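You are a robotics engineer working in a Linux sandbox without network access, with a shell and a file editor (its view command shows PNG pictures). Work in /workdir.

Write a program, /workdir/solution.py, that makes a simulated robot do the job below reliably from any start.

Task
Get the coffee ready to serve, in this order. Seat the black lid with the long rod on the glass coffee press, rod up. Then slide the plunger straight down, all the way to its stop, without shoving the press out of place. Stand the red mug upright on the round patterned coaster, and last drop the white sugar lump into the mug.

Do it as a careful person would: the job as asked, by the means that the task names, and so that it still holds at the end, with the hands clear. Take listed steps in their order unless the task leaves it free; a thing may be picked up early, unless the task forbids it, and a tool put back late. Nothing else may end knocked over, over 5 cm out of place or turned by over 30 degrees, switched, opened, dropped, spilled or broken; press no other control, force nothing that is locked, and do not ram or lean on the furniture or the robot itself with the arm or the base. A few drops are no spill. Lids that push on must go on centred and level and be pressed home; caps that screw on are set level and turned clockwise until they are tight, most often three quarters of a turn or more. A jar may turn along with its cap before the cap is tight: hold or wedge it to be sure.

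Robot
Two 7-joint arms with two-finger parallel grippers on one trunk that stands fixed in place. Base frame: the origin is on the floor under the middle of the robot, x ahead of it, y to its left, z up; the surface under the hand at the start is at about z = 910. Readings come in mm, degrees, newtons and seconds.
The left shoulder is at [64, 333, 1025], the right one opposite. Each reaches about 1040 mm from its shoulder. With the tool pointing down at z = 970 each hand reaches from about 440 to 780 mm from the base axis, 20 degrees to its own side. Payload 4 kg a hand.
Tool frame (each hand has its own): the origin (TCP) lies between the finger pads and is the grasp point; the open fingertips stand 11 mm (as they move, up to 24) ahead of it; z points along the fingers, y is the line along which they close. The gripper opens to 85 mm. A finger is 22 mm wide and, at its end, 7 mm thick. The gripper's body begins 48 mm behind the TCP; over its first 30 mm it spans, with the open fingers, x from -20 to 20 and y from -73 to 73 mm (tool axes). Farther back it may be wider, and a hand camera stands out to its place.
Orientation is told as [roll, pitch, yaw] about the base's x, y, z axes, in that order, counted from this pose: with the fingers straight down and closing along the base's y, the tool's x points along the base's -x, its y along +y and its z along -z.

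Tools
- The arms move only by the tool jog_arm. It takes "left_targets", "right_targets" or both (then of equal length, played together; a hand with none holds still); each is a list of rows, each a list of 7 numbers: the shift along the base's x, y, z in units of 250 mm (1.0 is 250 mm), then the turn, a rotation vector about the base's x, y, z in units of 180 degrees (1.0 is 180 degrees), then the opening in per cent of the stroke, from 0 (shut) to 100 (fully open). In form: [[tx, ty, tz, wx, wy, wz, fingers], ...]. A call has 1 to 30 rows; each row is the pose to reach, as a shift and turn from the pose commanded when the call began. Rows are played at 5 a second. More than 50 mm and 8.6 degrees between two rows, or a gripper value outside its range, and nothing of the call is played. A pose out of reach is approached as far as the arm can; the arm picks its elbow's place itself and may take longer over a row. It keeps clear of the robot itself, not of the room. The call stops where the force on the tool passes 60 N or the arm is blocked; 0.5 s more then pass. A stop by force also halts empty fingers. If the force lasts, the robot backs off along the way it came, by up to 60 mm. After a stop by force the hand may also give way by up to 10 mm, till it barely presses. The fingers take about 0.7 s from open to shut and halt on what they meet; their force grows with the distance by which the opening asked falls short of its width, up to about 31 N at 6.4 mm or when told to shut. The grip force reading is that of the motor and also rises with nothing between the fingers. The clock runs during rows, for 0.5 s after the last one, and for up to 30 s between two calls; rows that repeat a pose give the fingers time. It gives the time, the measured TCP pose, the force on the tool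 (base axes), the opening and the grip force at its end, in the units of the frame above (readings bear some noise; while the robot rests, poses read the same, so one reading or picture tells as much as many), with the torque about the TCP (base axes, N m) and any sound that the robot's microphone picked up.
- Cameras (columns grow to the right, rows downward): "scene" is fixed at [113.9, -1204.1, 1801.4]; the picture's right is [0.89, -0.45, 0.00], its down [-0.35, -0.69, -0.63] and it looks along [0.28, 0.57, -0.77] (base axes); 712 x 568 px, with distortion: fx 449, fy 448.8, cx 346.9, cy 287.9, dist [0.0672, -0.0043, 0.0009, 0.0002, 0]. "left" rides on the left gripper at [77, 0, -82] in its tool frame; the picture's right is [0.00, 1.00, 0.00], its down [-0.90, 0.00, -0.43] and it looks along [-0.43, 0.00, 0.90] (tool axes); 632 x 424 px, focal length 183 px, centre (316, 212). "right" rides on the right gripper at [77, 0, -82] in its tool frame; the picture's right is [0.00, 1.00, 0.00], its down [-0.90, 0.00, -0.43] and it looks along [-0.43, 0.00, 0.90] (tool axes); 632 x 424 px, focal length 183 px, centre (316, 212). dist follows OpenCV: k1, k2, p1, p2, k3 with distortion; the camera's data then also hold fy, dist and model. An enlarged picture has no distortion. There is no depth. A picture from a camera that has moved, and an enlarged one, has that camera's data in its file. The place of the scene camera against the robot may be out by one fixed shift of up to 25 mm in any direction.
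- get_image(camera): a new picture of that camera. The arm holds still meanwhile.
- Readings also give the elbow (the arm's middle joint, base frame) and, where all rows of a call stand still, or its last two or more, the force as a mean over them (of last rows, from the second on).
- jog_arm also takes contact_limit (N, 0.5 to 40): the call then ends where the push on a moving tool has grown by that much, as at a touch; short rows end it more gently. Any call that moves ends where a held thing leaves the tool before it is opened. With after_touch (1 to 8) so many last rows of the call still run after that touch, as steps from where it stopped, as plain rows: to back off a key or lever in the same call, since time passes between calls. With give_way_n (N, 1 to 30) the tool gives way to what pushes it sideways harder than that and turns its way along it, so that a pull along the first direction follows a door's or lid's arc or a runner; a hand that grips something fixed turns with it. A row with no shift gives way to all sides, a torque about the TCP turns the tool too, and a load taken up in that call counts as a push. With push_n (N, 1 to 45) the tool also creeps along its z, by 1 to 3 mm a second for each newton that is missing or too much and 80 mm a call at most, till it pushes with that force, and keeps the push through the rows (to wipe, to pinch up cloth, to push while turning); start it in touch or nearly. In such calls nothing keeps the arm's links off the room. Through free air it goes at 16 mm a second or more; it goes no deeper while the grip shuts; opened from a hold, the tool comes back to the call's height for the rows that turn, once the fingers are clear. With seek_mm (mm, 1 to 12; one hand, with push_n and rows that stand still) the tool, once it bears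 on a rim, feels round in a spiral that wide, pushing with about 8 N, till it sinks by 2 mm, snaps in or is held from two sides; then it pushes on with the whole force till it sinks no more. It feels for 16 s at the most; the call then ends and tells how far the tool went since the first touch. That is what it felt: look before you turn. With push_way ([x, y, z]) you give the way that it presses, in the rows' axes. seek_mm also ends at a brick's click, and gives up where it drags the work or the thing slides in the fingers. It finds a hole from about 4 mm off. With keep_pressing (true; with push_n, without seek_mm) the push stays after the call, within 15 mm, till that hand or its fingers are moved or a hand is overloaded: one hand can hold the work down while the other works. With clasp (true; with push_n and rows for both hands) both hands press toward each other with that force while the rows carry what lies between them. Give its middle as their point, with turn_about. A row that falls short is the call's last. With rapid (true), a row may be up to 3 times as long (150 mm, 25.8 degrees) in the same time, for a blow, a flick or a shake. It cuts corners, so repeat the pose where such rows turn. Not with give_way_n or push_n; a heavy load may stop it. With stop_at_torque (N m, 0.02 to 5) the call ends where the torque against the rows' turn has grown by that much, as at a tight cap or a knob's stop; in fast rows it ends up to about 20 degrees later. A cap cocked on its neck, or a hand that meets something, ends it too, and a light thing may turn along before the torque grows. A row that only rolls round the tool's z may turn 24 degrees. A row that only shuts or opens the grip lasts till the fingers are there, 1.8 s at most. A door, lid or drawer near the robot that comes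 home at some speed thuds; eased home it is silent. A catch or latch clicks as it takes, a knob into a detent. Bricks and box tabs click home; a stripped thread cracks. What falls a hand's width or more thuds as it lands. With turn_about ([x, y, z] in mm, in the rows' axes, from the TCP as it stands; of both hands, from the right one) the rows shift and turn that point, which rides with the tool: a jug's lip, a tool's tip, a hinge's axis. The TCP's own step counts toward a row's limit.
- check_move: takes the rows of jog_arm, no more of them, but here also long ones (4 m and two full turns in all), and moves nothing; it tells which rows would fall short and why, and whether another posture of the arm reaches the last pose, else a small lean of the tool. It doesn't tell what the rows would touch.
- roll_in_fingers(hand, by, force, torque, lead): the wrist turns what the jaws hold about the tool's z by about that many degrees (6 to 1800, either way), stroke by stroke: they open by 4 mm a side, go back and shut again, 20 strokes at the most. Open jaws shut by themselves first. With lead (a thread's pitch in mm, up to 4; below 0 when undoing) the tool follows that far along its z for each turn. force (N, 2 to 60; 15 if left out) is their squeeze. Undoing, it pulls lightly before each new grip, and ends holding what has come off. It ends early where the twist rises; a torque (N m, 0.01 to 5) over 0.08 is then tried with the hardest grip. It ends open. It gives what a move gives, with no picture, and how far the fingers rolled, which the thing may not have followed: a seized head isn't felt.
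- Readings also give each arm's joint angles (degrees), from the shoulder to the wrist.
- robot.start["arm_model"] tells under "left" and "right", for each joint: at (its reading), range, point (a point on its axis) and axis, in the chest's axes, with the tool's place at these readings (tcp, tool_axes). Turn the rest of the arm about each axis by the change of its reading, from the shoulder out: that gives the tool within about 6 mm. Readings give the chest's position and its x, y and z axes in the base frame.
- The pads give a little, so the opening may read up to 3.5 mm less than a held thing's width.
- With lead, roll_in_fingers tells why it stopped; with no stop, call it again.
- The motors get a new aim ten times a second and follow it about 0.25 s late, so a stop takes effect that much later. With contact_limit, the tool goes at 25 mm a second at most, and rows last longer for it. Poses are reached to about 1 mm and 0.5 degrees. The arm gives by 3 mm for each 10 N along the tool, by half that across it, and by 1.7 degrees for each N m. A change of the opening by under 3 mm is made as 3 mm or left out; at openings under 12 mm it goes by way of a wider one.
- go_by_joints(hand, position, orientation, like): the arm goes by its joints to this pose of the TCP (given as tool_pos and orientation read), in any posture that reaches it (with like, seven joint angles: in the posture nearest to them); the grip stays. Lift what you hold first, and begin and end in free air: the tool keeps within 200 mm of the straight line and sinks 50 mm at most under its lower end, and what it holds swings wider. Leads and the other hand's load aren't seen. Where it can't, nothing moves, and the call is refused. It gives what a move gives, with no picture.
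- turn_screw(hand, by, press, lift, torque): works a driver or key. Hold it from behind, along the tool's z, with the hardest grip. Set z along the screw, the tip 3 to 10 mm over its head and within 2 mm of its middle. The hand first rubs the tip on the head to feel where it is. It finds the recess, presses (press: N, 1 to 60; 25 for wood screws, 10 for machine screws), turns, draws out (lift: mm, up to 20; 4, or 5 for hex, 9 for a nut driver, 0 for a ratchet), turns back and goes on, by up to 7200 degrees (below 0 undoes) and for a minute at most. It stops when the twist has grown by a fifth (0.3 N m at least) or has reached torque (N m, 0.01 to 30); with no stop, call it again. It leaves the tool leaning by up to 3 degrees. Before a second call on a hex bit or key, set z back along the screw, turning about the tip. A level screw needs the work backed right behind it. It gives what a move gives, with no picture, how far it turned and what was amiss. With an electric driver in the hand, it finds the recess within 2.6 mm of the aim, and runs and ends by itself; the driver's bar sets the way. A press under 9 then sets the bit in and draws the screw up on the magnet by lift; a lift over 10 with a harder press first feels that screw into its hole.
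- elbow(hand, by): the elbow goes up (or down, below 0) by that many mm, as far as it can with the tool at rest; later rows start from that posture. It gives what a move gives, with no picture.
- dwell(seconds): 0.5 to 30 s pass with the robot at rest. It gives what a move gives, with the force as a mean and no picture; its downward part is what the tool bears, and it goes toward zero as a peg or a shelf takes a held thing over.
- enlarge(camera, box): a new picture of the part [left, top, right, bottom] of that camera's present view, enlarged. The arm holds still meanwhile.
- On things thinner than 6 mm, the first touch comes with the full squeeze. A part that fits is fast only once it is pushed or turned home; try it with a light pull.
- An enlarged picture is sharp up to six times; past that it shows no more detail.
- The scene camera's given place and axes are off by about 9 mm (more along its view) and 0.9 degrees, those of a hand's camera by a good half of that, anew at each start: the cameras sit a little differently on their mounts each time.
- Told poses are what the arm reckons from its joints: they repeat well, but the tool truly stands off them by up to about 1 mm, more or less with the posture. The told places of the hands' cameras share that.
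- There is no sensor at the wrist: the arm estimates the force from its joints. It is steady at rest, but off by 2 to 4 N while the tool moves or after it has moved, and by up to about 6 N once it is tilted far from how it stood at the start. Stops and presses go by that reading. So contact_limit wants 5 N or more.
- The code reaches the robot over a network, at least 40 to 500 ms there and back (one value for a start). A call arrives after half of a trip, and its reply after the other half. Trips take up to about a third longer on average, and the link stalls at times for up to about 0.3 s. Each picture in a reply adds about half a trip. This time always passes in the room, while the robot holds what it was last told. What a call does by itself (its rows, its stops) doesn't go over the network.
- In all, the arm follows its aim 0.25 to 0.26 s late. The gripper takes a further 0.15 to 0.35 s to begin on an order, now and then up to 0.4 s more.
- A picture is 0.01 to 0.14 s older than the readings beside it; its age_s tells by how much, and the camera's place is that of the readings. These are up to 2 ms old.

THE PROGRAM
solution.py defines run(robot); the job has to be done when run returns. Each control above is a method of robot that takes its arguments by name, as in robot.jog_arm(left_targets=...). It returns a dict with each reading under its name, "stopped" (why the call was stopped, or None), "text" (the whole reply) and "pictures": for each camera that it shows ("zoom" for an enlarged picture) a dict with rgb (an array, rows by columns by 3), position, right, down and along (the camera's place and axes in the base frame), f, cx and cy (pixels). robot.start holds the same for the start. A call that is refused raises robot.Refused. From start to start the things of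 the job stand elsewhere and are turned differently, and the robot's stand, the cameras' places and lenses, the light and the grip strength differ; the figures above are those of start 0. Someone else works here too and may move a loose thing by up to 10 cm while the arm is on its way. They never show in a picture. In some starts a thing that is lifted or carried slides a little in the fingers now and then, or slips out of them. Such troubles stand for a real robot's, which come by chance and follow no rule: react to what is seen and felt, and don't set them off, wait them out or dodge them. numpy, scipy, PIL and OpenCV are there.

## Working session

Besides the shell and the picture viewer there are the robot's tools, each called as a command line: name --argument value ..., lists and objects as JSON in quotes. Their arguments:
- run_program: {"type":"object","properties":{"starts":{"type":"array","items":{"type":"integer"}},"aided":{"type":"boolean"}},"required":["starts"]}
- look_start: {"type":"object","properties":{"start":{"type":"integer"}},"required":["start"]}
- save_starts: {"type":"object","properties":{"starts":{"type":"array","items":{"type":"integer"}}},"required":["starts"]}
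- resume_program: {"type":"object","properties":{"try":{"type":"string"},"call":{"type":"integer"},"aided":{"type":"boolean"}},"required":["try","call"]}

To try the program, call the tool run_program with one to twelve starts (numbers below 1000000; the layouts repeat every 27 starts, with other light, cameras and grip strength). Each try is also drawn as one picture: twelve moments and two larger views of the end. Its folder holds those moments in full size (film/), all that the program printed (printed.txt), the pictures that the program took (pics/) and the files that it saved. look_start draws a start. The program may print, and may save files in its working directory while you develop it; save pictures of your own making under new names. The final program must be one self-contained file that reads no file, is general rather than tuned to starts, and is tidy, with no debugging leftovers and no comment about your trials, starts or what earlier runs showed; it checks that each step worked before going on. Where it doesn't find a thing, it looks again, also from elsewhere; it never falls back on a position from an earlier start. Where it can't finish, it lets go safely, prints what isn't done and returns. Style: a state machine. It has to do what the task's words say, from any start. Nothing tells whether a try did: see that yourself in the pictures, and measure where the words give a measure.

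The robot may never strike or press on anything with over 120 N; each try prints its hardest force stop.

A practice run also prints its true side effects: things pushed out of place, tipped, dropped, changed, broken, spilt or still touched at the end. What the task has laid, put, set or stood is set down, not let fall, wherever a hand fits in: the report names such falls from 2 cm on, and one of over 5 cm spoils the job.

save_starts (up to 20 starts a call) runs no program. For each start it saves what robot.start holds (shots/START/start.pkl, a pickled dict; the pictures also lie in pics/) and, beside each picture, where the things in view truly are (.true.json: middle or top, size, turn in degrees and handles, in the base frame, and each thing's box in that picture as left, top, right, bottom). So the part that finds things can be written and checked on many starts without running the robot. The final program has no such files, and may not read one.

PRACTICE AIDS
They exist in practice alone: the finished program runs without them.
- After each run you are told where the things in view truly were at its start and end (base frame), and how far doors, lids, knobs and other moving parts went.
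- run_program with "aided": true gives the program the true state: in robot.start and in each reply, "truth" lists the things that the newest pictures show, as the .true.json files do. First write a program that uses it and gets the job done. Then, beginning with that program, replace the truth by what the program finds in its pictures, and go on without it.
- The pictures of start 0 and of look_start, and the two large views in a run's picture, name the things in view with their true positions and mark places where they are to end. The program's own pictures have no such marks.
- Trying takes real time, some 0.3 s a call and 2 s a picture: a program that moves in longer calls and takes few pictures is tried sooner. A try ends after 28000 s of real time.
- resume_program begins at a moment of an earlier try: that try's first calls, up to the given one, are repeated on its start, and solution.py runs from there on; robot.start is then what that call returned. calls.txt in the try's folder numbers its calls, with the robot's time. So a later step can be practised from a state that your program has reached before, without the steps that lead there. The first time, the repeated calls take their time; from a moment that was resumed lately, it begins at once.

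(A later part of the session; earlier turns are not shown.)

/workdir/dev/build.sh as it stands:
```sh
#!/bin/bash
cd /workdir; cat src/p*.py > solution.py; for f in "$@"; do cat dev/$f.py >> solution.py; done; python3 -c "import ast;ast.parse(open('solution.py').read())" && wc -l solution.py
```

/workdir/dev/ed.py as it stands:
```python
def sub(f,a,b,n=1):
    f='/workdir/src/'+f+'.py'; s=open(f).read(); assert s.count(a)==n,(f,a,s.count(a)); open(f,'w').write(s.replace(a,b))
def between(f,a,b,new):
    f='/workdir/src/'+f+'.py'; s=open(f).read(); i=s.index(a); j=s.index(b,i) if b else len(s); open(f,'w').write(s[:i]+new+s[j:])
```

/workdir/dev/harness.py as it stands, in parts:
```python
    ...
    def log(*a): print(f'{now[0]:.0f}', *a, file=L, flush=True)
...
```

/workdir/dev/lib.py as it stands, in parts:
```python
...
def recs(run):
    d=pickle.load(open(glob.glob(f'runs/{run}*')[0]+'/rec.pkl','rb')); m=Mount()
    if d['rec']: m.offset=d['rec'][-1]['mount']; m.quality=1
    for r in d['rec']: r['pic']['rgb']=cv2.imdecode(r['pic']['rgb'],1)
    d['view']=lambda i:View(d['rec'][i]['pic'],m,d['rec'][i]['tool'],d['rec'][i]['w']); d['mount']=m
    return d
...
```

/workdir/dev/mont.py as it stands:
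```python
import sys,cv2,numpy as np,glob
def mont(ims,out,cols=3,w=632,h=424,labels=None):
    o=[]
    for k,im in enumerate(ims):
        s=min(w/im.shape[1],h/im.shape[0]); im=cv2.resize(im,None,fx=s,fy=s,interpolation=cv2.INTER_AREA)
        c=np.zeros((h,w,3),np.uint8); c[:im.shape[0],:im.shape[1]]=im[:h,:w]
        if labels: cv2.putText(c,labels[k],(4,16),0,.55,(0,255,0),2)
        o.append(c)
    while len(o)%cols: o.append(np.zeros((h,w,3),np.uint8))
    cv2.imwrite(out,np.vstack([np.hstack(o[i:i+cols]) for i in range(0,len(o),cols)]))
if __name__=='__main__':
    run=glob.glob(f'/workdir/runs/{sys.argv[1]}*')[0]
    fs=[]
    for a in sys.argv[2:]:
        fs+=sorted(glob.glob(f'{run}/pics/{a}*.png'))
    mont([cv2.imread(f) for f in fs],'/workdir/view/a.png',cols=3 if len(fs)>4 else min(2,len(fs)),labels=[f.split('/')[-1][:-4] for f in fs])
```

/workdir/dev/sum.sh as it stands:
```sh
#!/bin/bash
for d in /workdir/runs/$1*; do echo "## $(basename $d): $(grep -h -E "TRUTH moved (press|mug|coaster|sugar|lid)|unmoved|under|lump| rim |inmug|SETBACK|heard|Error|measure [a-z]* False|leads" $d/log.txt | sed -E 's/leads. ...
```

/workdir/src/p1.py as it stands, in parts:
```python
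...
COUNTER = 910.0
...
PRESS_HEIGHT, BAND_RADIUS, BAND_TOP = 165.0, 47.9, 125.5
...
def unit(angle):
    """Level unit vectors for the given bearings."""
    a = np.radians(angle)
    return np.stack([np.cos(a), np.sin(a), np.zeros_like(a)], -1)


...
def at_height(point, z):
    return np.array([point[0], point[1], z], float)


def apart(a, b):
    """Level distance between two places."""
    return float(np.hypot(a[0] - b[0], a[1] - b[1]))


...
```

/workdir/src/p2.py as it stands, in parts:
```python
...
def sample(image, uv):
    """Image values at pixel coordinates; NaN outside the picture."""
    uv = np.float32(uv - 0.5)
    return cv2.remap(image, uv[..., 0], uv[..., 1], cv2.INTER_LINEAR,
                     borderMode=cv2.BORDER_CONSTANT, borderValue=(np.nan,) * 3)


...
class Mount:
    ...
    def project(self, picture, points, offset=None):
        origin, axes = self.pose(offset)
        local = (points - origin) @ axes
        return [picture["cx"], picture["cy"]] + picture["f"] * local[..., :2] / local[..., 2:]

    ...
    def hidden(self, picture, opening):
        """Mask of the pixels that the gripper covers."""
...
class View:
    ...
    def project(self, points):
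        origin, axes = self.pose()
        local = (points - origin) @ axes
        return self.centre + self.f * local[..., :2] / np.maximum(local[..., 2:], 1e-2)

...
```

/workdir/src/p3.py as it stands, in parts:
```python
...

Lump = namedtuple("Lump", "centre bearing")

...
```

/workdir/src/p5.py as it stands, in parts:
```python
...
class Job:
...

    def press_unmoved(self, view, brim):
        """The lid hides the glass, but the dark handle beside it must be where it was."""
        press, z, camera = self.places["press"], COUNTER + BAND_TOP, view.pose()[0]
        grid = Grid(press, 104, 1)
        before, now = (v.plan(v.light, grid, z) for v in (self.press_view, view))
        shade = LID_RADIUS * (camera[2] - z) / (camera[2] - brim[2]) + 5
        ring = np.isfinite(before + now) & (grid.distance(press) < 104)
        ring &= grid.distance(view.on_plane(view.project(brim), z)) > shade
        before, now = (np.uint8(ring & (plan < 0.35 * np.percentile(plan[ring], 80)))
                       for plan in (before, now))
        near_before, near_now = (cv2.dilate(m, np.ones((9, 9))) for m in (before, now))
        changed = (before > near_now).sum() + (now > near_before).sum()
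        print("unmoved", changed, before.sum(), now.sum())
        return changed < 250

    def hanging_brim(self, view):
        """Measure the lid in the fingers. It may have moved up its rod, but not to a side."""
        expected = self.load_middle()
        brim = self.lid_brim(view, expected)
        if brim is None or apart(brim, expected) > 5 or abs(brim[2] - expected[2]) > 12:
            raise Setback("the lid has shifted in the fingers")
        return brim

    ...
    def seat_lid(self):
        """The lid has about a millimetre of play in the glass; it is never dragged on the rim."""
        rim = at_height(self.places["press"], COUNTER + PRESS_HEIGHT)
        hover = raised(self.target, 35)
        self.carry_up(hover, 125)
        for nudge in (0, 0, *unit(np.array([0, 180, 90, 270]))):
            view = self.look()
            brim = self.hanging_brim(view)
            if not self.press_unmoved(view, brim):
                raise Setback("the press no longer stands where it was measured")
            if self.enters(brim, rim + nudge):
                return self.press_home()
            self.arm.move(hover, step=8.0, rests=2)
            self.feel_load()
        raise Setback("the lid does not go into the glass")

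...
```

View /workdir/view/a.png

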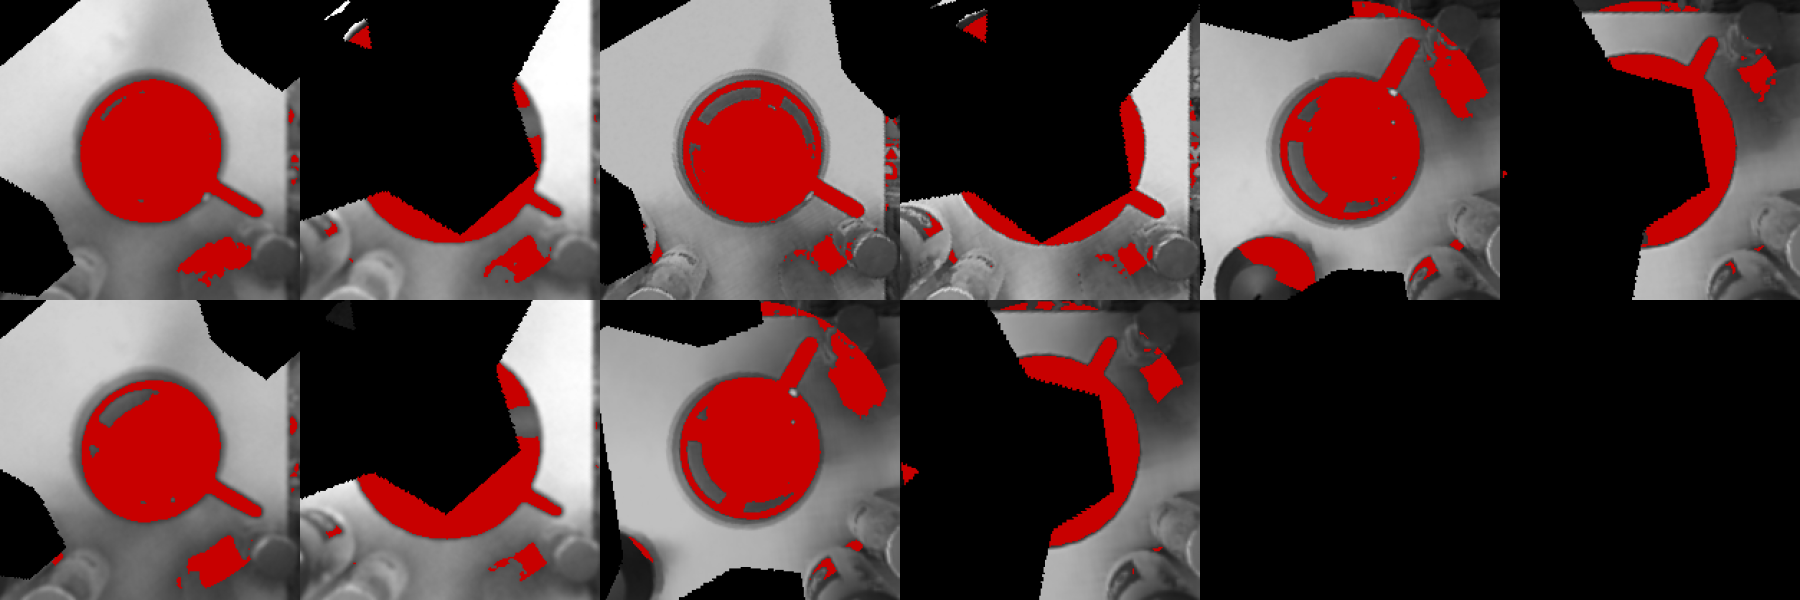

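```bash
cd /workdir && cat > /tmp/e.py <<'E'
exec(open('dev/ed.py').read())
sub('p3','Lump = namedtuple','''def press_handle_marks(view, press):
    """How clearly the tip of the press's black handle shows at each bearing; NaN if hidden."""
    light = np.where(view.covered, np.nan, np.log(view.light + 0.05)).astype(np.float32)
    bearings = np.arange(360.0)[:, None]
    out, aside = np.array([[75, 0], [82, 0], [78, 9], [78, -9], [93, 0]]).T[..., None]
    points = out * unit(bearings) + aside * unit(bearings + 90)
    levels = sample(light, view.project(at_height(press, COUNTER + BAND_TOP) + points))
    return levels[:, 2:].min(1) - levels[:, :2].max(1)


Lump = namedtuple''')
between('p5','    def press_unmoved','    def hanging_brim','''    def press_unmoved(self, view):
        """The lid hides the glass, but the tip of its handle must be where it was, if it shows."""
        before, now = (press_handle_marks(v, self.places["press"]) for v in (self.press_view, view))
        handle = ndimage.uniform_filter1d(np.nan_to_num(before), 3, mode="wrap").argmax()
        print("unmoved", handle, before[handle].round(2), now[handle].round(2))
        return not (before[handle] > 0.3 and now[handle] < 0.35 * before[handle])

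''')
sub('p5','self.press_unmoved(view, brim)','self.press_unmoved(view)')
E
python /tmp/e.py; cat > dev/t1.py <<'E'
exec(open('dev/lib.py').read())
for run in sorted(glob.glob('runs/01[89]*')+glob.glob('runs/020*')):
    run=run[5:]; d=recs(run); R=d['rec']
    i=[k for k,r in enumerate(R) if r['load']=='lid' and r['pic']['f']<200][0]
    k=[k for k,r in enumerate(R[:i]) if r['pic']['f']<200 and apart(r['tool'][0],R[i]['tool'][0])<5][-1]
    press=at_height(R[i]['tool'][0],910); a,b=d['view'](k),d['view'](i)
    B=press_handle_marks(a,press); h=ndimage.uniform_filter1d(np.nan_to_num(B),3,mode='wrap').argmax()
    print(run,h,B[h].round(2),press_handle_marks(b,press)[h].round(2),np.array([press_handle_marks(b,press+r*unit(h+an))[h] for r in (3,6) for an in (0,90,180,270)]))
E
python dev/t1.py
```

```text
018_start0 59 1.48 1.23 [ 1.46  1.01  0.23 -0.08  1.4  -0.27 -0.39 -1.21]
018_start2 59 1.32 1.36 [ 1.63  1.2   0.68 -0.6   1.69  0.19 -0.73 -1.36]
018_start3 149 0.86 1.01 [ 1.08  0.52  0.8   0.5   0.53 -0.58  0.04 -0.58]
018_start4 148 1.32 1.17 [ 1.26  0.96  1.02 -0.12  1.11 -0.03 -0.38 -1.22]
018_start5 59 1.2 1.25 [ 1.35  1.02  0.89 -0.15  1.3   0.09 -0.22 -1.13]
018_start6 149 1.13 1.27 [ 1.27  0.96  0.68  0.17  1.34 -0.25 -0.36 -1.12]
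019_start10 59 1.13 1.35 [ 1.39  1.22  1.31  0.02  1.35 -0.19 -0.45 -1.39]
019_start11 59 1.2 1.37 [ 1.28  0.96  1.22  0.01  0.72 -0.2   0.37 -1.  ]
019_start12 59 1.22 1.22 [ 1.24  0.71  0.45  0.85  1.3  -0.85 -0.32 -0.85]
019_start4 148 1.36 1.21 [ 1.3   1.04  0.82 -0.27  1.28  0.23 -0.46 -1.25]
019_start6 150 1.14 1.21 [ 1.22  0.87  0.81  0.91  1.19 -0.98 -0.44 -0.86]
019_start7 149 1.14 1.26 [ 1.37  0.93  1.11  0.08  0.63 -0.39  0.27 -1.09]
019_start8 60 1.25 1.17 [ 1.21  0.8   0.34  1.17  1.3  -1.28 -0.23 -0.77]
019_start9 149 1.08 0.95 [ 0.94  0.88  0.51  0.09  0.99 -0.05 -0.3  -0.97]
020_start11 59 1.26 1.21 [ 1.21  0.78  0.96  0.37  0.88 -0.36  0.11 -0.84]
020_start15 148 1.26 1.22 [ 1.19  0.7   0.96  0.58  1.13 -0.59 -0.53 -0.65]
020_start4 149 1.25 1.18 [ 1.23  0.95  0.8   0.17  1.35 -0.21 -0.58 -1.18]
020_start7 149 1.0 1.18 [ 1.28  0.73  1.2   0.41  0.5  -0.6   0.42 -0.81]
020_start8 60 1.07 1.05 [ 1.06  0.72 -0.13  0.76  1.18 -0.78 -0.31 -0.97]
020_start9 149 1.14 1.07 [ 1.16  0.87  0.81 -0.2   0.67  0.24 -0.1  -0.97]
```

```bash
cd /workdir && dev/build.sh harness
```

```text
1516 solution.py
```

run_program --starts '[9,24,18,19,20,25,17]' --aided true

```text
start 9: the program ran to its end; ended at 335 s after 184 calls; force stops 0; side effects: none; picture: runs/021_start9/film.png
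truly, at the start (base frame, mm): cafetiere lid middle [550.0, 378.0, 930.0], turned -28.0 degrees; cafetiere middle [321.0, 477.0, 992.0], turned 150.0 degrees; cafetiere plunger middle [550.0, 378.0, 1002.0], slid to 0.5 (shut 0.0, open 130.0); mug middle [811.0, 365.0, 955.0], turned 134.0 degrees; coaster middle [960.0, 328.0, 913.0], turned -27.0 degrees; sugar lump middle [500.0, 475.0, 916.0], turned 81.0 degrees; pepper mill head middle [292.0, 588.0, 1144.0], turned to 0.0 degrees (shut 0.0, open 360.0); pepper mill middle [292.0, 588.0, 1012.0], turned 0.0 degrees; radio tuning knob middle [313.0, 686.0, 1206.0], turned to 0.0 degrees (shut 0.0, open 180.0); spice jar middle [243.0, 550.0, 952.0], turned 0.0 degrees; radio volume knob middle [251.0, 686.0, 1206.0], turned to 0.0 degrees (shut 0.0, open 140.0); oil bottle middle [477.0, 550.0, 1005.0], turned 0.0 degrees; spice jar middle [412.0, 580.0, 975.0], turned 0.0 degrees; vinegar bottle middle [552.0, 550.0, 1042.0], turned 0.0 degrees; radio middle [282.0, 730.0, 1235.0], turned 0.0 degrees; recipe tin lid middle [307.0, 735.0, 1098.0], turned 0.0 degrees
truly, at the end (base frame, mm): cafetiere lid middle [343.0, 466.0, 1083.0], turned 56.0 degrees; cafetiere middle [321.0, 477.0, 992.0], turned 150.0 degrees; cafetiere plunger middle [343.0, 466.0, 1026.0], slid to 130.0 (shut 0.0, open 130.0); mug middle [950.0, 345.0, 961.0], turned 117.0 degrees; coaster middle [960.0, 328.0, 913.0], turned -27.0 degrees; sugar lump middle [960.0, 327.0, 928.0], turned 10.0 degrees; cooking spoon middle [817.0, 626.0, 1053.0], turned -178.0 degrees; vinegar bottle middle [552.0, 550.0, 1042.0], turned 0.0 degrees; cooking spoon middle [815.0, 651.0, 1049.0], turned 177.0 degrees; oil bottle middle [477.0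, 550.0, 1005.0], turned 0.0 degrees; cooking spoon middle [869.0, 665.0, 1051.0], turned 0.0 degrees; pan drawer middle [762.0, 444.0, 777.0], slid to 0.0 (shut 0.0, open 400.0); utensil crock middle [842.0, 650.0, 995.0], turned 0.0 degrees
truly, parts that move: cafetiere plunger slides from 0 (shut) to 130 (open) mm: 0.5 at the start, 0.4 to 130 on the way, 130 at the end; pepper mill head turns from 0 (shut) to 360 (open) degrees: 0 at the start, 0 to 0 on the way, 0 at the end; radio tuning knob turns from 0 (shut) to 180 (open) degrees: 0 at the start, 0 to 0 on the way, 0 at the end; radio volume knob turns from 0 (shut) to 140 (open) degrees: 0 at the start, 0 to 0 on the way, 0 at the end; pan drawer slides from 0 (shut) to 400 (open) mm: 0 at the start, 0 to 0 on the way, 0 at the end; narrow drawer slides from 0 (shut) to 400 (open) mm: 0 at the start, 0 to 0 on the way, 0 at the end; baking drawer slides from 0 (shut) to 400 (open) mm: 0 at the start, 0 to 0 on the way, 0 at the end
Could not seat the lid on the press: the lid has shifted in the fingers
The coffee is ready.

start 24: the program ran to its end; ended at 178 s after 91 calls; force stops 0; side effects: none; picture: runs/021_start24/film.png
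truly, at the start (base frame, mm): cafetiere lid middle [758.0, 283.0, 930.0], turned 163.0 degrees; cafetiere middle [321.0, 477.0, 992.0], turned 150.0 degrees; cafetiere plunger middle [758.0, 283.0, 1002.0], slid to 0.5 (shut 0.0, open 130.0); mug middle [522.0, 350.0, 955.0], turned -126.0 degrees; coaster middle [1027.0, 357.0, 913.0], turned 129.0 degrees; sugar lump middle [830.0, 422.0, 916.0], turned 66.0 degrees; pepper mill head middle [292.0, 588.0, 1144.0], turned to 0.0 degrees (shut 0.0, open 360.0); radio tuning knob middle [313.0, 686.0, 1206.0], turned to 0.0 degrees (shut 0.0, open 180.0); pepper mill middle [292.0, 588.0, 1012.0], turned 0.0 degrees; radio volume knob middle [251.0, 686.0, 1206.0], turned to 0.0 degrees (shut 0.0, open 140.0); spice jar middle [243.0, 550.0, 952.0], turned 0.0 degrees; oil bottle middle [477.0, 550.0, 1005.0], turned 0.0 degrees; spice jar middle [412.0, 580.0, 975.0], turned 0.0 degrees; vinegar bottle middle [552.0, 550.0, 1042.0], turned 0.0 degrees; radio middle [282.0, 730.0, 1235.0], turned 0.0 degrees; recipe tin lid middle [307.0, 735.0, 1098.0], turned 0.0 degrees
truly, at the end (base frame, mm): cafetiere lid middle [342.0, 466.0, 1083.0], turned -100.0 degrees; cafetiere middle [321.0, 477.0, 992.0], turned 150.0 degrees; cafetiere plunger middle [342.0, 466.0, 1026.0], slid to 130.0 (shut 0.0, open 130.0); mug middle [522.0, 350.0, 955.0], turned -126.0 degrees; coaster middle [1027.0, 357.0, 913.0], turned 129.0 degrees; sugar lump middle [830.0, 422.0, 916.0], turned 66.0 degrees; vinegar bottle middle [552.0, 550.0, 1042.0], turned 0.0 degrees; oil bottle middle [477.0, 550.0, 1005.0], turned 0.0 degrees; spice jar middle [412.0, 580.0, 975.0], turned 0.0 degrees; sauce bottle middle [537.0, 650.0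, 1020.0], turned 0.0 degrees; pepper mill head middle [292.0, 588.0, 1144.0], turned to 0.0 degrees (shut 0.0, open 360.0); pepper mill middle [292.0, 588.0, 1012.0], turned 0.0 degrees; narrow drawer middle [372.0, 448.0, 780.0], slid to 0.0 (shut 0.0, open 400.0); spice jar middle [243.0, 550.0, 952.0], turned 0.0 degrees; cooking spoon middle [817.0, 627.0, 1053.0], turned -178.0 degrees; oil bottle middle [462.0, 720.0, 1055.0], turned 0.0 degrees
truly, parts that move: cafetiere plunger slides from 0 (shut) to 130 (open) mm: 0.5 at the start, 0.4 to 130 on the way, 130 at the end; pepper mill head turns from 0 (shut) to 360 (open) degrees: 0 at the start, 0 to 0 on the way, 0 at the end; radio tuning knob turns from 0 (shut) to 180 (open) degrees: 0 at the start, 0 to 0 on the way, 0 at the end; radio volume knob turns from 0 (shut) to 140 (open) degrees: 0 at the start, 0 to 0 on the way, 0 at the end; pan drawer slides from 0 (shut) to 400 (open) mm: 0 at the start, 0 to 0 on the way, 0 at the end; narrow drawer slides from 0 (shut) to 400 (open) mm: 0 at the start, 0 to 0 on the way, 0 at the end; baking drawer slides from 0 (shut) to 400 (open) mm: 0 at the start, 0 to 0 on the way, 0 at the end
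CRASH  3)
                     ^^^^^^^^^^^^^^^^^^^^^^^^^^^^^^^^^^^^^^^^^^^^^^^^^^^^^^^^^^
cv2.error: OpenCV(4.12.0) /io/opencv/modules/imgproc/src/imgwarp.cpp:1713: error: (-215:Assertion failed) dst.cols < SHRT_MAX && dst.rows < SHRT_MAX && src.cols < SHRT_MAX && src.rows < SHRT_MAX in function 'remap'

start 18: the program ran to its end; ended at 73 s after 38 calls; force stops 0; side effects: none; picture: runs/021_start18/film.png
truly, at the start (base frame, mm): cafetiere lid middle [587.0, 288.0, 930.0], turned -12.0 degrees; cafetiere middle [321.0, 477.0, 992.0], turned 150.0 degrees; cafetiere plunger middle [587.0, 288.0, 1002.0], slid to 0.5 (shut 0.0, open 130.0); mug middle [768.0, 378.0, 955.0], turned 82.0 degrees; coaster middle [1011.0, 453.0, 913.0], turned 74.0 degrees; sugar lump middle [869.0, 447.0, 916.0], turned -111.0 degrees; pepper mill head middle [292.0, 588.0, 1144.0], turned to 0.0 degrees (shut 0.0, open 360.0); radio tuning knob middle [313.0, 686.0, 1206.0], turned to 0.0 degrees (shut 0.0, open 180.0); pepper mill middle [292.0, 588.0, 1012.0], turned 0.0 degrees; radio volume knob middle [251.0, 686.0, 1206.0], turned to 0.0 degrees (shut 0.0, open 140.0); spice jar middle [412.0, 580.0, 975.0], turned 0.0 degrees; spice jar middle [243.0, 550.0, 952.0], turned 0.0 degrees; radio middle [282.0, 730.0, 1235.0], turned 0.0 degrees; oil bottle middle [477.0, 550.0, 1005.0], turned 0.0 degrees; recipe tin lid middle [307.0, 735.0, 1098.0], turned 0.0 degrees; vinegar bottle middle [552.0, 550.0, 1042.0], turned 0.0 degrees
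truly, at the end (base frame, mm): cafetiere lid middle [587.0, 288.0, 930.0], turned -12.0 degrees; cafetiere middle [321.0, 477.0, 992.0], turned 150.0 degrees; cafetiere plunger middle [587.0, 288.0, 1002.0], slid to 0.5 (shut 0.0, open 130.0); mug middle [768.0, 378.0, 955.0], turned 82.0 degrees; coaster middle [1011.0, 453.0, 913.0], turned 74.0 degrees; sugar lump middle [869.0, 447.0, 916.0], turned -111.0 degrees; cooking spoon middle [817.0, 627.0, 1053.0], turned -178.0 degrees; cooking spoon middle [814.0, 652.0, 1049.0], turned 177.0 degrees; cooking spoon middle [869.0, 666.0, 1051.0], turned 0.0 degrees; utensil crock middle [842.0, 650.0, 995.0], turned 0.0 degrees; vinegar bottle middle [552.0, 550.0, 1042.0], turned 0.0 degrees
truly, parts that move: cafetiere plunger slides from 0 (shut) to 130 (open) mm: 0.5 at the start, 0.5 to 0.5 on the way, 0.5 at the end; pepper mill head turns from 0 (shut) to 360 (open) degrees: 0 at the start, 0 to 0 on the way, 0 at the end; radio tuning knob turns from 0 (shut) to 180 (open) degrees: 0 at the start, 0 to 0 on the way, 0 at the end; radio volume knob turns from 0 (shut) to 140 (open) degrees: 0 at the start, 0 to 0 on the way, 0 at the end; pan drawer slides from 0 (shut) to 400 (open) mm: 0 at the start, 0 to 0 on the way, 0 at the end
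Could not pick up the lid: there is no clear way for the arm
Could not pick up the lid: there is no clear way for the arm
Could not pick up the lid: there is no clear way for the arm
Could not pick up the lid: there is no clear way for the arm
Could not pick up the lid: there is no clear way for the arm
Could not pick up the lid: there is no clear way for the arm
Could not pick up the lid: there is no clear way for the arm
Could not pick up the lid: there is no clear way for the arm
Could not pick up the lid: there is no clear way for the arm
Could not pick up the lid: there is no clear way for the arm
Not done: pick up the lid; seat the lid on the press; slide the plunger down; pick up the mug; stand the mug on the coaster; see the mug standing on the coaster; pick up the sugar; drop the sugar into the mug; see the sugar in the mug

start 19: the program ran to its end; ended at 78 s after 41 calls; force stops 0; side effects: none; picture: runs/021_start19/film.png
truly, at the start (base frame, mm): cafetiere lid middle [536.0, 270.0, 930.0], turned -177.0 degrees; cafetiere middle [371.0, 477.0, 992.0], turned 150.0 degrees; cafetiere plunger middle [536.0, 270.0, 1002.0], slid to 0.5 (shut 0.0, open 130.0); mug middle [781.0, 345.0, 955.0], turned 177.0 degrees; coaster middle [754.0, 505.0, 913.0], turned -24.0 degrees; sugar lump middle [911.0, 282.0, 916.0], turned -81.0 degrees; pepper mill head middle [342.0, 588.0, 1144.0], turned to 0.0 degrees (shut 0.0, open 360.0); pepper mill middle [342.0, 588.0, 1012.0], turned 0.0 degrees; radio tuning knob middle [363.0, 686.0, 1206.0], turned to 0.0 degrees (shut 0.0, open 180.0); radio volume knob middle [301.0, 686.0, 1206.0], turned to 0.0 degrees (shut 0.0, open 140.0); spice jar middle [293.0, 550.0, 952.0],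 turned 0.0 degrees; spice jar middle [462.0, 580.0, 975.0], turned 0.0 degrees; oil bottle middle [527.0, 550.0, 1005.0], turned 0.0 degrees; radio middle [332.0, 730.0, 1235.0], turned 0.0 degrees; recipe tin lid middle [357.0, 735.0, 1098.0], turned 0.0 degrees; vinegar bottle middle [602.0, 550.0, 1042.0], turned 0.0 degrees
truly, at the end (base frame, mm): cafetiere lid middle [536.0, 270.0, 930.0], turned -177.0 degrees; cafetiere middle [371.0, 477.0, 992.0], turned 150.0 degrees; cafetiere plunger middle [536.0, 270.0, 1002.0], slid to 0.5 (shut 0.0, open 130.0); mug middle [781.0, 345.0, 955.0], turned 177.0 degrees; coaster middle [754.0, 505.0, 913.0], turned -24.0 degrees; sugar lump middle [911.0, 282.0, 916.0], turned -81.0 degrees; cooking spoon middle [867.0, 627.0, 1053.0], turned -178.0 degrees; cooking spoon middle [864.0, 652.0, 1049.0], turned 177.0 degrees; cooking spoon middle [919.0, 666.0, 1051.0], turned 0.0 degrees; vinegar bottle middle [602.0, 550.0, 1042.0], turned 0.0 degrees; utensil crock middle [892.0, 650.0, 995.0], turned 0.0 degrees
truly, parts that move: cafetiere plunger slides from 0 (shut) to 130 (open) mm: 0.5 at the start, 0.5 to 0.5 on the way, 0.5 at the end; pepper mill head turns from 0 (shut) to 360 (open) degrees: 0 at the start, 0 to 0 on the way, 0 at the end; radio tuning knob turns from 0 (shut) to 180 (open) degrees: 0 at the start, 0 to 0 on the way, 0 at the end; radio volume knob turns from 0 (shut) to 140 (open) degrees: 0 at the start, 0 to 0 on the way, 0 at the end; pan drawer slides from 0 (shut) to 400 (open) mm: 0 at the start, 0 to 0 on the way, 0 at the end
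Could not pick up the lid: there is no clear way for the arm
Could not pick up the lid: there is no clear way for the arm
Could not pick up the lid: there is no clear way for the arm
Could not pick up the lid: there is no clear way for the arm
Could not pick up the lid: there is no clear way for the arm
Could not pick up the lid: there is no clear way for the arm
Could not pick up the lid: there is no clear way for the arm
Could not pick up the lid: there is no clear way for the arm
Could not pick up the lid: there is no clear way for the arm
Could not pick up the lid: there is no clear way for the arm
Not done: pick up the lid; seat the lid on the press; slide the plunger down; pick up the mug; stand the mug on the coaster; see the mug standing on the coaster; pick up the sugar; drop the sugar into the mug; see the sugar in the mug

start 20: the program ran to its end; ended at 176 s after 92 calls; force stops 0; side effects: none; picture: runs/021_start20/film.png
truly, at the start (base frame, mm): cafetiere lid middle [337.0, 331.0, 930.0], turned -170.0 degrees; cafetiere middle [321.0, 527.0, 992.0], turned 150.0 degrees; cafetiere plunger middle [337.0, 331.0, 1002.0], slid to 0.5 (shut 0.0, open 130.0); mug middle [721.0, 383.0, 955.0], turned -173.0 degrees; coaster middle [897.0, 520.0, 913.0], turned -31.0 degrees; sugar lump middle [551.0, 500.0, 916.0], turned -134.0 degrees; pepper mill head middle [292.0, 638.0, 1144.0], turned to 0.0 degrees (shut 0.0, open 360.0); pepper mill middle [292.0, 638.0, 1012.0], turned 0.0 degrees; radio tuning knob middle [313.0, 736.0, 1206.0], turned to 0.0 degrees (shut 0.0, open 180.0); oil bottle middle [477.0, 600.0, 1005.0], turned 0.0 degrees; spice jar middle [412.0, 630.0, 975.0], turned 0.0 degrees; radio volume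 knob middle [251.0, 736.0, 1206.0], turned to 0.0 degrees (shut 0.0, open 140.0); spice jar middle [243.0, 600.0, 952.0], turned 0.0 degrees; vinegar bottle middle [552.0, 600.0, 1042.0], turned 0.0 degrees; radio middle [282.0, 780.0, 1235.0], turned 0.0 degrees; recipe tin lid middle [307.0, 785.0, 1098.0], turned 0.0 degrees
truly, at the end (base frame, mm): cafetiere lid middle [337.0, 331.0, 930.0], turned -170.0 degrees; cafetiere middle [321.0, 527.0, 992.0], turned 150.0 degrees; cafetiere plunger middle [337.0, 331.0, 1002.0], slid to 0.5 (shut 0.0, open 130.0); mug middle [721.0, 383.0, 955.0], turned -173.0 degrees; coaster middle [897.0, 520.0, 913.0], turned -31.0 degrees; sugar lump middle [551.0, 500.0, 916.0], turned -134.0 degrees; pepper mill head middle [292.0, 638.0, 1144.0], turned to 0.0 degrees (shut 0.0, open 360.0); radio volume knob middle [251.0, 736.0, 1206.0], turned to 0.0 degrees (shut 0.0, open 140.0); radio tuning knob middle [313.0, 736.0, 1206.0], turned to 0.0 degrees (shut 0.0, open 180.0); pepper mill middle [292.0, 638.0, 1012.0], turned 0.0 degrees; radio middle [282.0, 780.0, 1235.0], turned 0.0 degrees; spice jar middle [243.0, 600.0, 952.0], turned 0.0 degrees; spice jar middle [412.0, 630.0, 975.0], turned 0.0 degrees; recipe tin lid middle [307.0, 785.0, 1098.0], turned 0.0 degrees; oil bottle middle [477.0, 600.0, 1005.0], turned 0.0 degrees
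truly, parts that move: cafetiere plunger slides from 0 (shut) to 130 (open) mm: 0.5 at the start, 0.5 to 0.5 on the way, 0.5 at the end; pepper mill head turns from 0 (shut) to 360 (open) degrees: 0 at the start, 0 to 0 on the way, 0 at the end; radio tuning knob turns from 0 (shut) to 180 (open) degrees: 0 at the start, 0 to 0 on the way, 0 at the end; radio volume knob turns from 0 (shut) to 140 (open) degrees: 0 at the start, 0 to 0 on the way, 0 at the end
Could not look over the counter: there is no clear way for the arm
Could not look over the counter: there is no clear way for the arm
Could not look over the counter: there is no clear way for the arm
Could not look over the counter: there is no clear way for the arm
Could not look over the counter: there is no clear way for the arm
Could not look over the counter: there is no clear way for the arm
Could not look over the counter: there is no clear way for the arm
Could not look over the counter: there is no clear way for the arm
Could not look over the counter: there is no clear way for the arm
Could not look over the counter: there is no clear way for the arm
Not done: look over the counter; pick up the lid; seat the lid on the press; slide the plunger down; pick up the mug; stand the mug on the coaster; see the mug standing on the coaster; pick up the sugar; drop the sugar into the mug; see the sugar in the mug

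start 25: the program ran to its end; ended at 253 s after 132 calls; force stops 0; side effects: none; picture: runs/021_start25/film.png
truly, at the start (base frame, mm): cafetiere lid middle [335.0, -264.0, 930.0], turned 72.0 degrees; cafetiere middle [527.0, -271.0, 992.0], turned 60.0 degrees; cafetiere plunger middle [335.0, -264.0, 1002.0], slid to 0.5 (shut 0.0, open 130.0); mug middle [559.0, -681.0, 955.0], turned 98.0 degrees; coaster middle [437.0, -945.0, 913.0], turned -19.0 degrees; sugar lump middle [301.0, -837.0, 916.0], turned 96.0 degrees; vinegar bottle middle [600.0, -502.0, 1042.0], turned -90.0 degrees; oil bottle middle [600.0, -427.0, 1005.0], turned -90.0 degrees; pepper mill head middle [638.0, -242.0, 1144.0], turned to 0.0 degrees (shut 0.0, open 360.0); spice jar middle [630.0, -362.0, 975.0], turned -90.0 degrees; spice jar middle [600.0, -193.0, 952.0], turned -90.0 degrees; pepper mill middle [638.0, -242.0, 1012.0], turned -90.0 degrees; radio volume knob middle [736.0, -201.0, 1206.0], turned to 0.0 degrees (shut 0.0, open 140.0); radio tuning knob middle [736.0, -263.0, 1206.0], turned to 0.0 degrees (shut 0.0, open 180.0); sauce bottle middle [700.0, -487.0, 1020.0], turned -90.0 degrees
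truly, at the end (base frame, mm): cafetiere lid middle [516.0, -293.0, 1083.0], turned 67.0 degrees; cafetiere middle [527.0, -271.0, 992.0], turned 60.0 degrees; cafetiere plunger middle [516.0, -293.0, 1026.0], slid to 130.0 (shut 0.0, open 130.0); mug middle [439.0, -927.0, 961.0], turned 84.0 degrees; coaster middle [437.0, -945.0, 913.0], turned -19.0 degrees; sugar lump middle [442.0, -953.0, 930.0], turned -96.0 degrees; cooking spoon middle [676.0, -767.0, 1053.0], turned 92.0 degrees; cooking spoon middle [701.0, -764.0, 1049.0], turned 87.0 degrees; vinegar bottle middle [600.0, -502.0, 1042.0], turned -90.0 degrees; cooking spoon middle [715.0, -819.0, 1051.0], turned -90.0 degrees; utensil crock middle [700.0, -792.0, 995.0], turned -90.0 degrees; pan drawer middle [494.0, -712.0, 777.0], slid to 0.0 (shut 0.0, open 400.0)
truly, parts that move: cafetiere plunger slides from 0 (shut) to 130 (open) mm: 0.5 at the start, 0.4 to 130 on the way, 130 at the end; pepper mill head turns from 0 (shut) to 360 (open) degrees: 0 at the start, 0 to 0 on the way, 0 at the end; radio volume knob turns from 0 (shut) to 140 (open) degrees: 0 at the start, 0 to 0 on the way, 0 at the end; radio tuning knob turns from 0 (shut) to 180 (open) degrees: 0 at the start, 0 to 0 on the way, 0 at the end; pan drawer slides from 0 (shut) to 400 (open) mm: 0 at the start, 0 to 0 on the way, 0 at the end; narrow drawer slides from 0 (shut) to 400 (open) mm: 0 at the start, 0 to 0 on the way, 0 at the end
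The coffee is ready.

start 17: the program ran to its end; ended at 330 s after 178 calls; force stops 0; side effects: none; picture: runs/021_start17/film.png
truly, at the start (base frame, mm): cafetiere lid middle [498.0, 290.0, 930.0], turned -123.0 degrees; cafetiere middle [321.0, 477.0, 992.0], turned 150.0 degrees; cafetiere plunger middle [498.0, 290.0, 1002.0], slid to 0.5 (shut 0.0, open 130.0); mug middle [820.0, 495.0, 955.0], turned 136.0 degrees; coaster middle [910.0, 276.0, 913.0], turned -103.0 degrees; sugar lump middle [667.0, 353.0, 916.0], turned -19.0 degrees; pepper mill head middle [292.0, 588.0, 1144.0], turned to 0.0 degrees (shut 0.0, open 360.0); pepper mill middle [292.0, 588.0, 1012.0], turned 0.0 degrees; spice jar middle [243.0, 550.0, 952.0], turned 0.0 degrees; radio tuning knob middle [313.0, 686.0, 1206.0], turned to 0.0 degrees (shut 0.0, open 180.0); oil bottle middle [477.0, 550.0, 1005.0], turned 0.0 degrees; spice jar middle [412.0, 580.0, 975.0], turned 0.0 degrees; radio volume knob middle [251.0, 686.0, 1206.0], turned to 0.0 degrees (shut 0.0, open 140.0); vinegar bottle middle [552.0, 550.0, 1042.0], turned 0.0 degrees; radio middle [282.0, 730.0, 1235.0], turned 0.0 degrees; recipe tin lid middle [307.0, 735.0, 1098.0], turned 0.0 degrees
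truly, at the end (base frame, mm): cafetiere lid middle [343.0, 466.0, 1083.0], turned -17.0 degrees; cafetiere middle [321.0, 477.0, 992.0], turned 150.0 degrees; cafetiere plunger middle [343.0, 466.0, 1026.0], slid to 130.0 (shut 0.0, open 130.0); mug middle [898.0, 290.0, 961.0], turned 128.0 degrees; coaster middle [910.0, 276.0, 913.0], turned -103.0 degrees; sugar lump middle [902.0, 262.0, 930.0], turned -32.0 degrees; vinegar bottle middle [552.0, 550.0, 1042.0], turned 0.0 degrees; cooking spoon middle [817.0, 626.0, 1053.0], turned -178.0 degrees; cooking spoon middle [814.0, 651.0, 1049.0], turned 177.0 degrees; oil bottle middle [477.0, 550.0, 1005.0], turned 0.0 degrees; sauce bottle middle [537.0, 650.0, 1020.0], turned 0.0 degrees; pan drawer middle [762.0, 444.0, 777.0], slid to 0.0 (shut 0.0, open 400.0); utensil crock middle [842.0, 650.0, 995.0], turned 0.0 degrees; cooking spoon middle [869.0, 665.0, 1051.0], turned 0.0 degrees; spice jar middle [412.0, 580.0, 975.0], turned 0.0 degrees
truly, parts that move: cafetiere plunger slides from 0 (shut) to 130 (open) mm: 0.5 at the start, 0.4 to 130 on the way, 130 at the end; pepper mill head turns from 0 (shut) to 360 (open) degrees: 0 at the start, 0 to 0 on the way, 0 at the end; radio tuning knob turns from 0 (shut) to 180 (open) degrees: 0 at the start, 0 to 0 on the way, 0 at the end; radio volume knob turns from 0 (shut) to 140 (open) degrees: 0 at the start, 0 to 0 on the way, 0 at the end; pan drawer slides from 0 (shut) to 400 (open) mm: 0 at the start, 0 to 0 on the way, 0 at the end; narrow drawer slides from 0 (shut) to 400 (open) mm: 0 at the start, 0 to 0 on the way, 0 at the end
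Could not look over the counter: there is no clear way for the arm
Could not pick up the lid: there is no clear way for the arm
The coffee is ready.
```

```bash
cd /workdir && dev/sum.sh 021
```

```text
## 021_start17: SETBACK there is no clear way for the arm|survey|SETBACK there is no clear way for the arm|survey|unmoved 149 1.17 1.25|under 0.89 1.1|lump 0.41 173|lump 0.32 88|rim 1.0 0.5|rim 0.97 0.1|under 0.89 0.9|lump 0.44 58|inmug True off 12|
## 021_start18: survey|SETBACK there is no clear way for the arm|
## 021_start19: survey|SETBACK there is no clear way for the arm|
## 021_start20: SETBACK there is no clear way for the arm|
## 021_start24: survey|unmoved 148 1.29 1.26|
## 021_start25: survey|unmoved 59 1.13 1.1|under 0.87 0.6|lump 0.41 102|lump 0.25 57|rim 0.96 0.1|rim 0.84 0.2|under 0.89 0.7|lump 0.6 61|inmug True off 5|
## 021_start9: survey|SETBACK the lid has shifted in the fingers|unmoved 150 1.02 1.06|under 0.94 2.8|lump 0.52 171|lump 0.49 130|rim 0.92 0.5|rim 1.0 0.3|under 0.96 2.6|lump 0.43 68|inmug True off 1|
```

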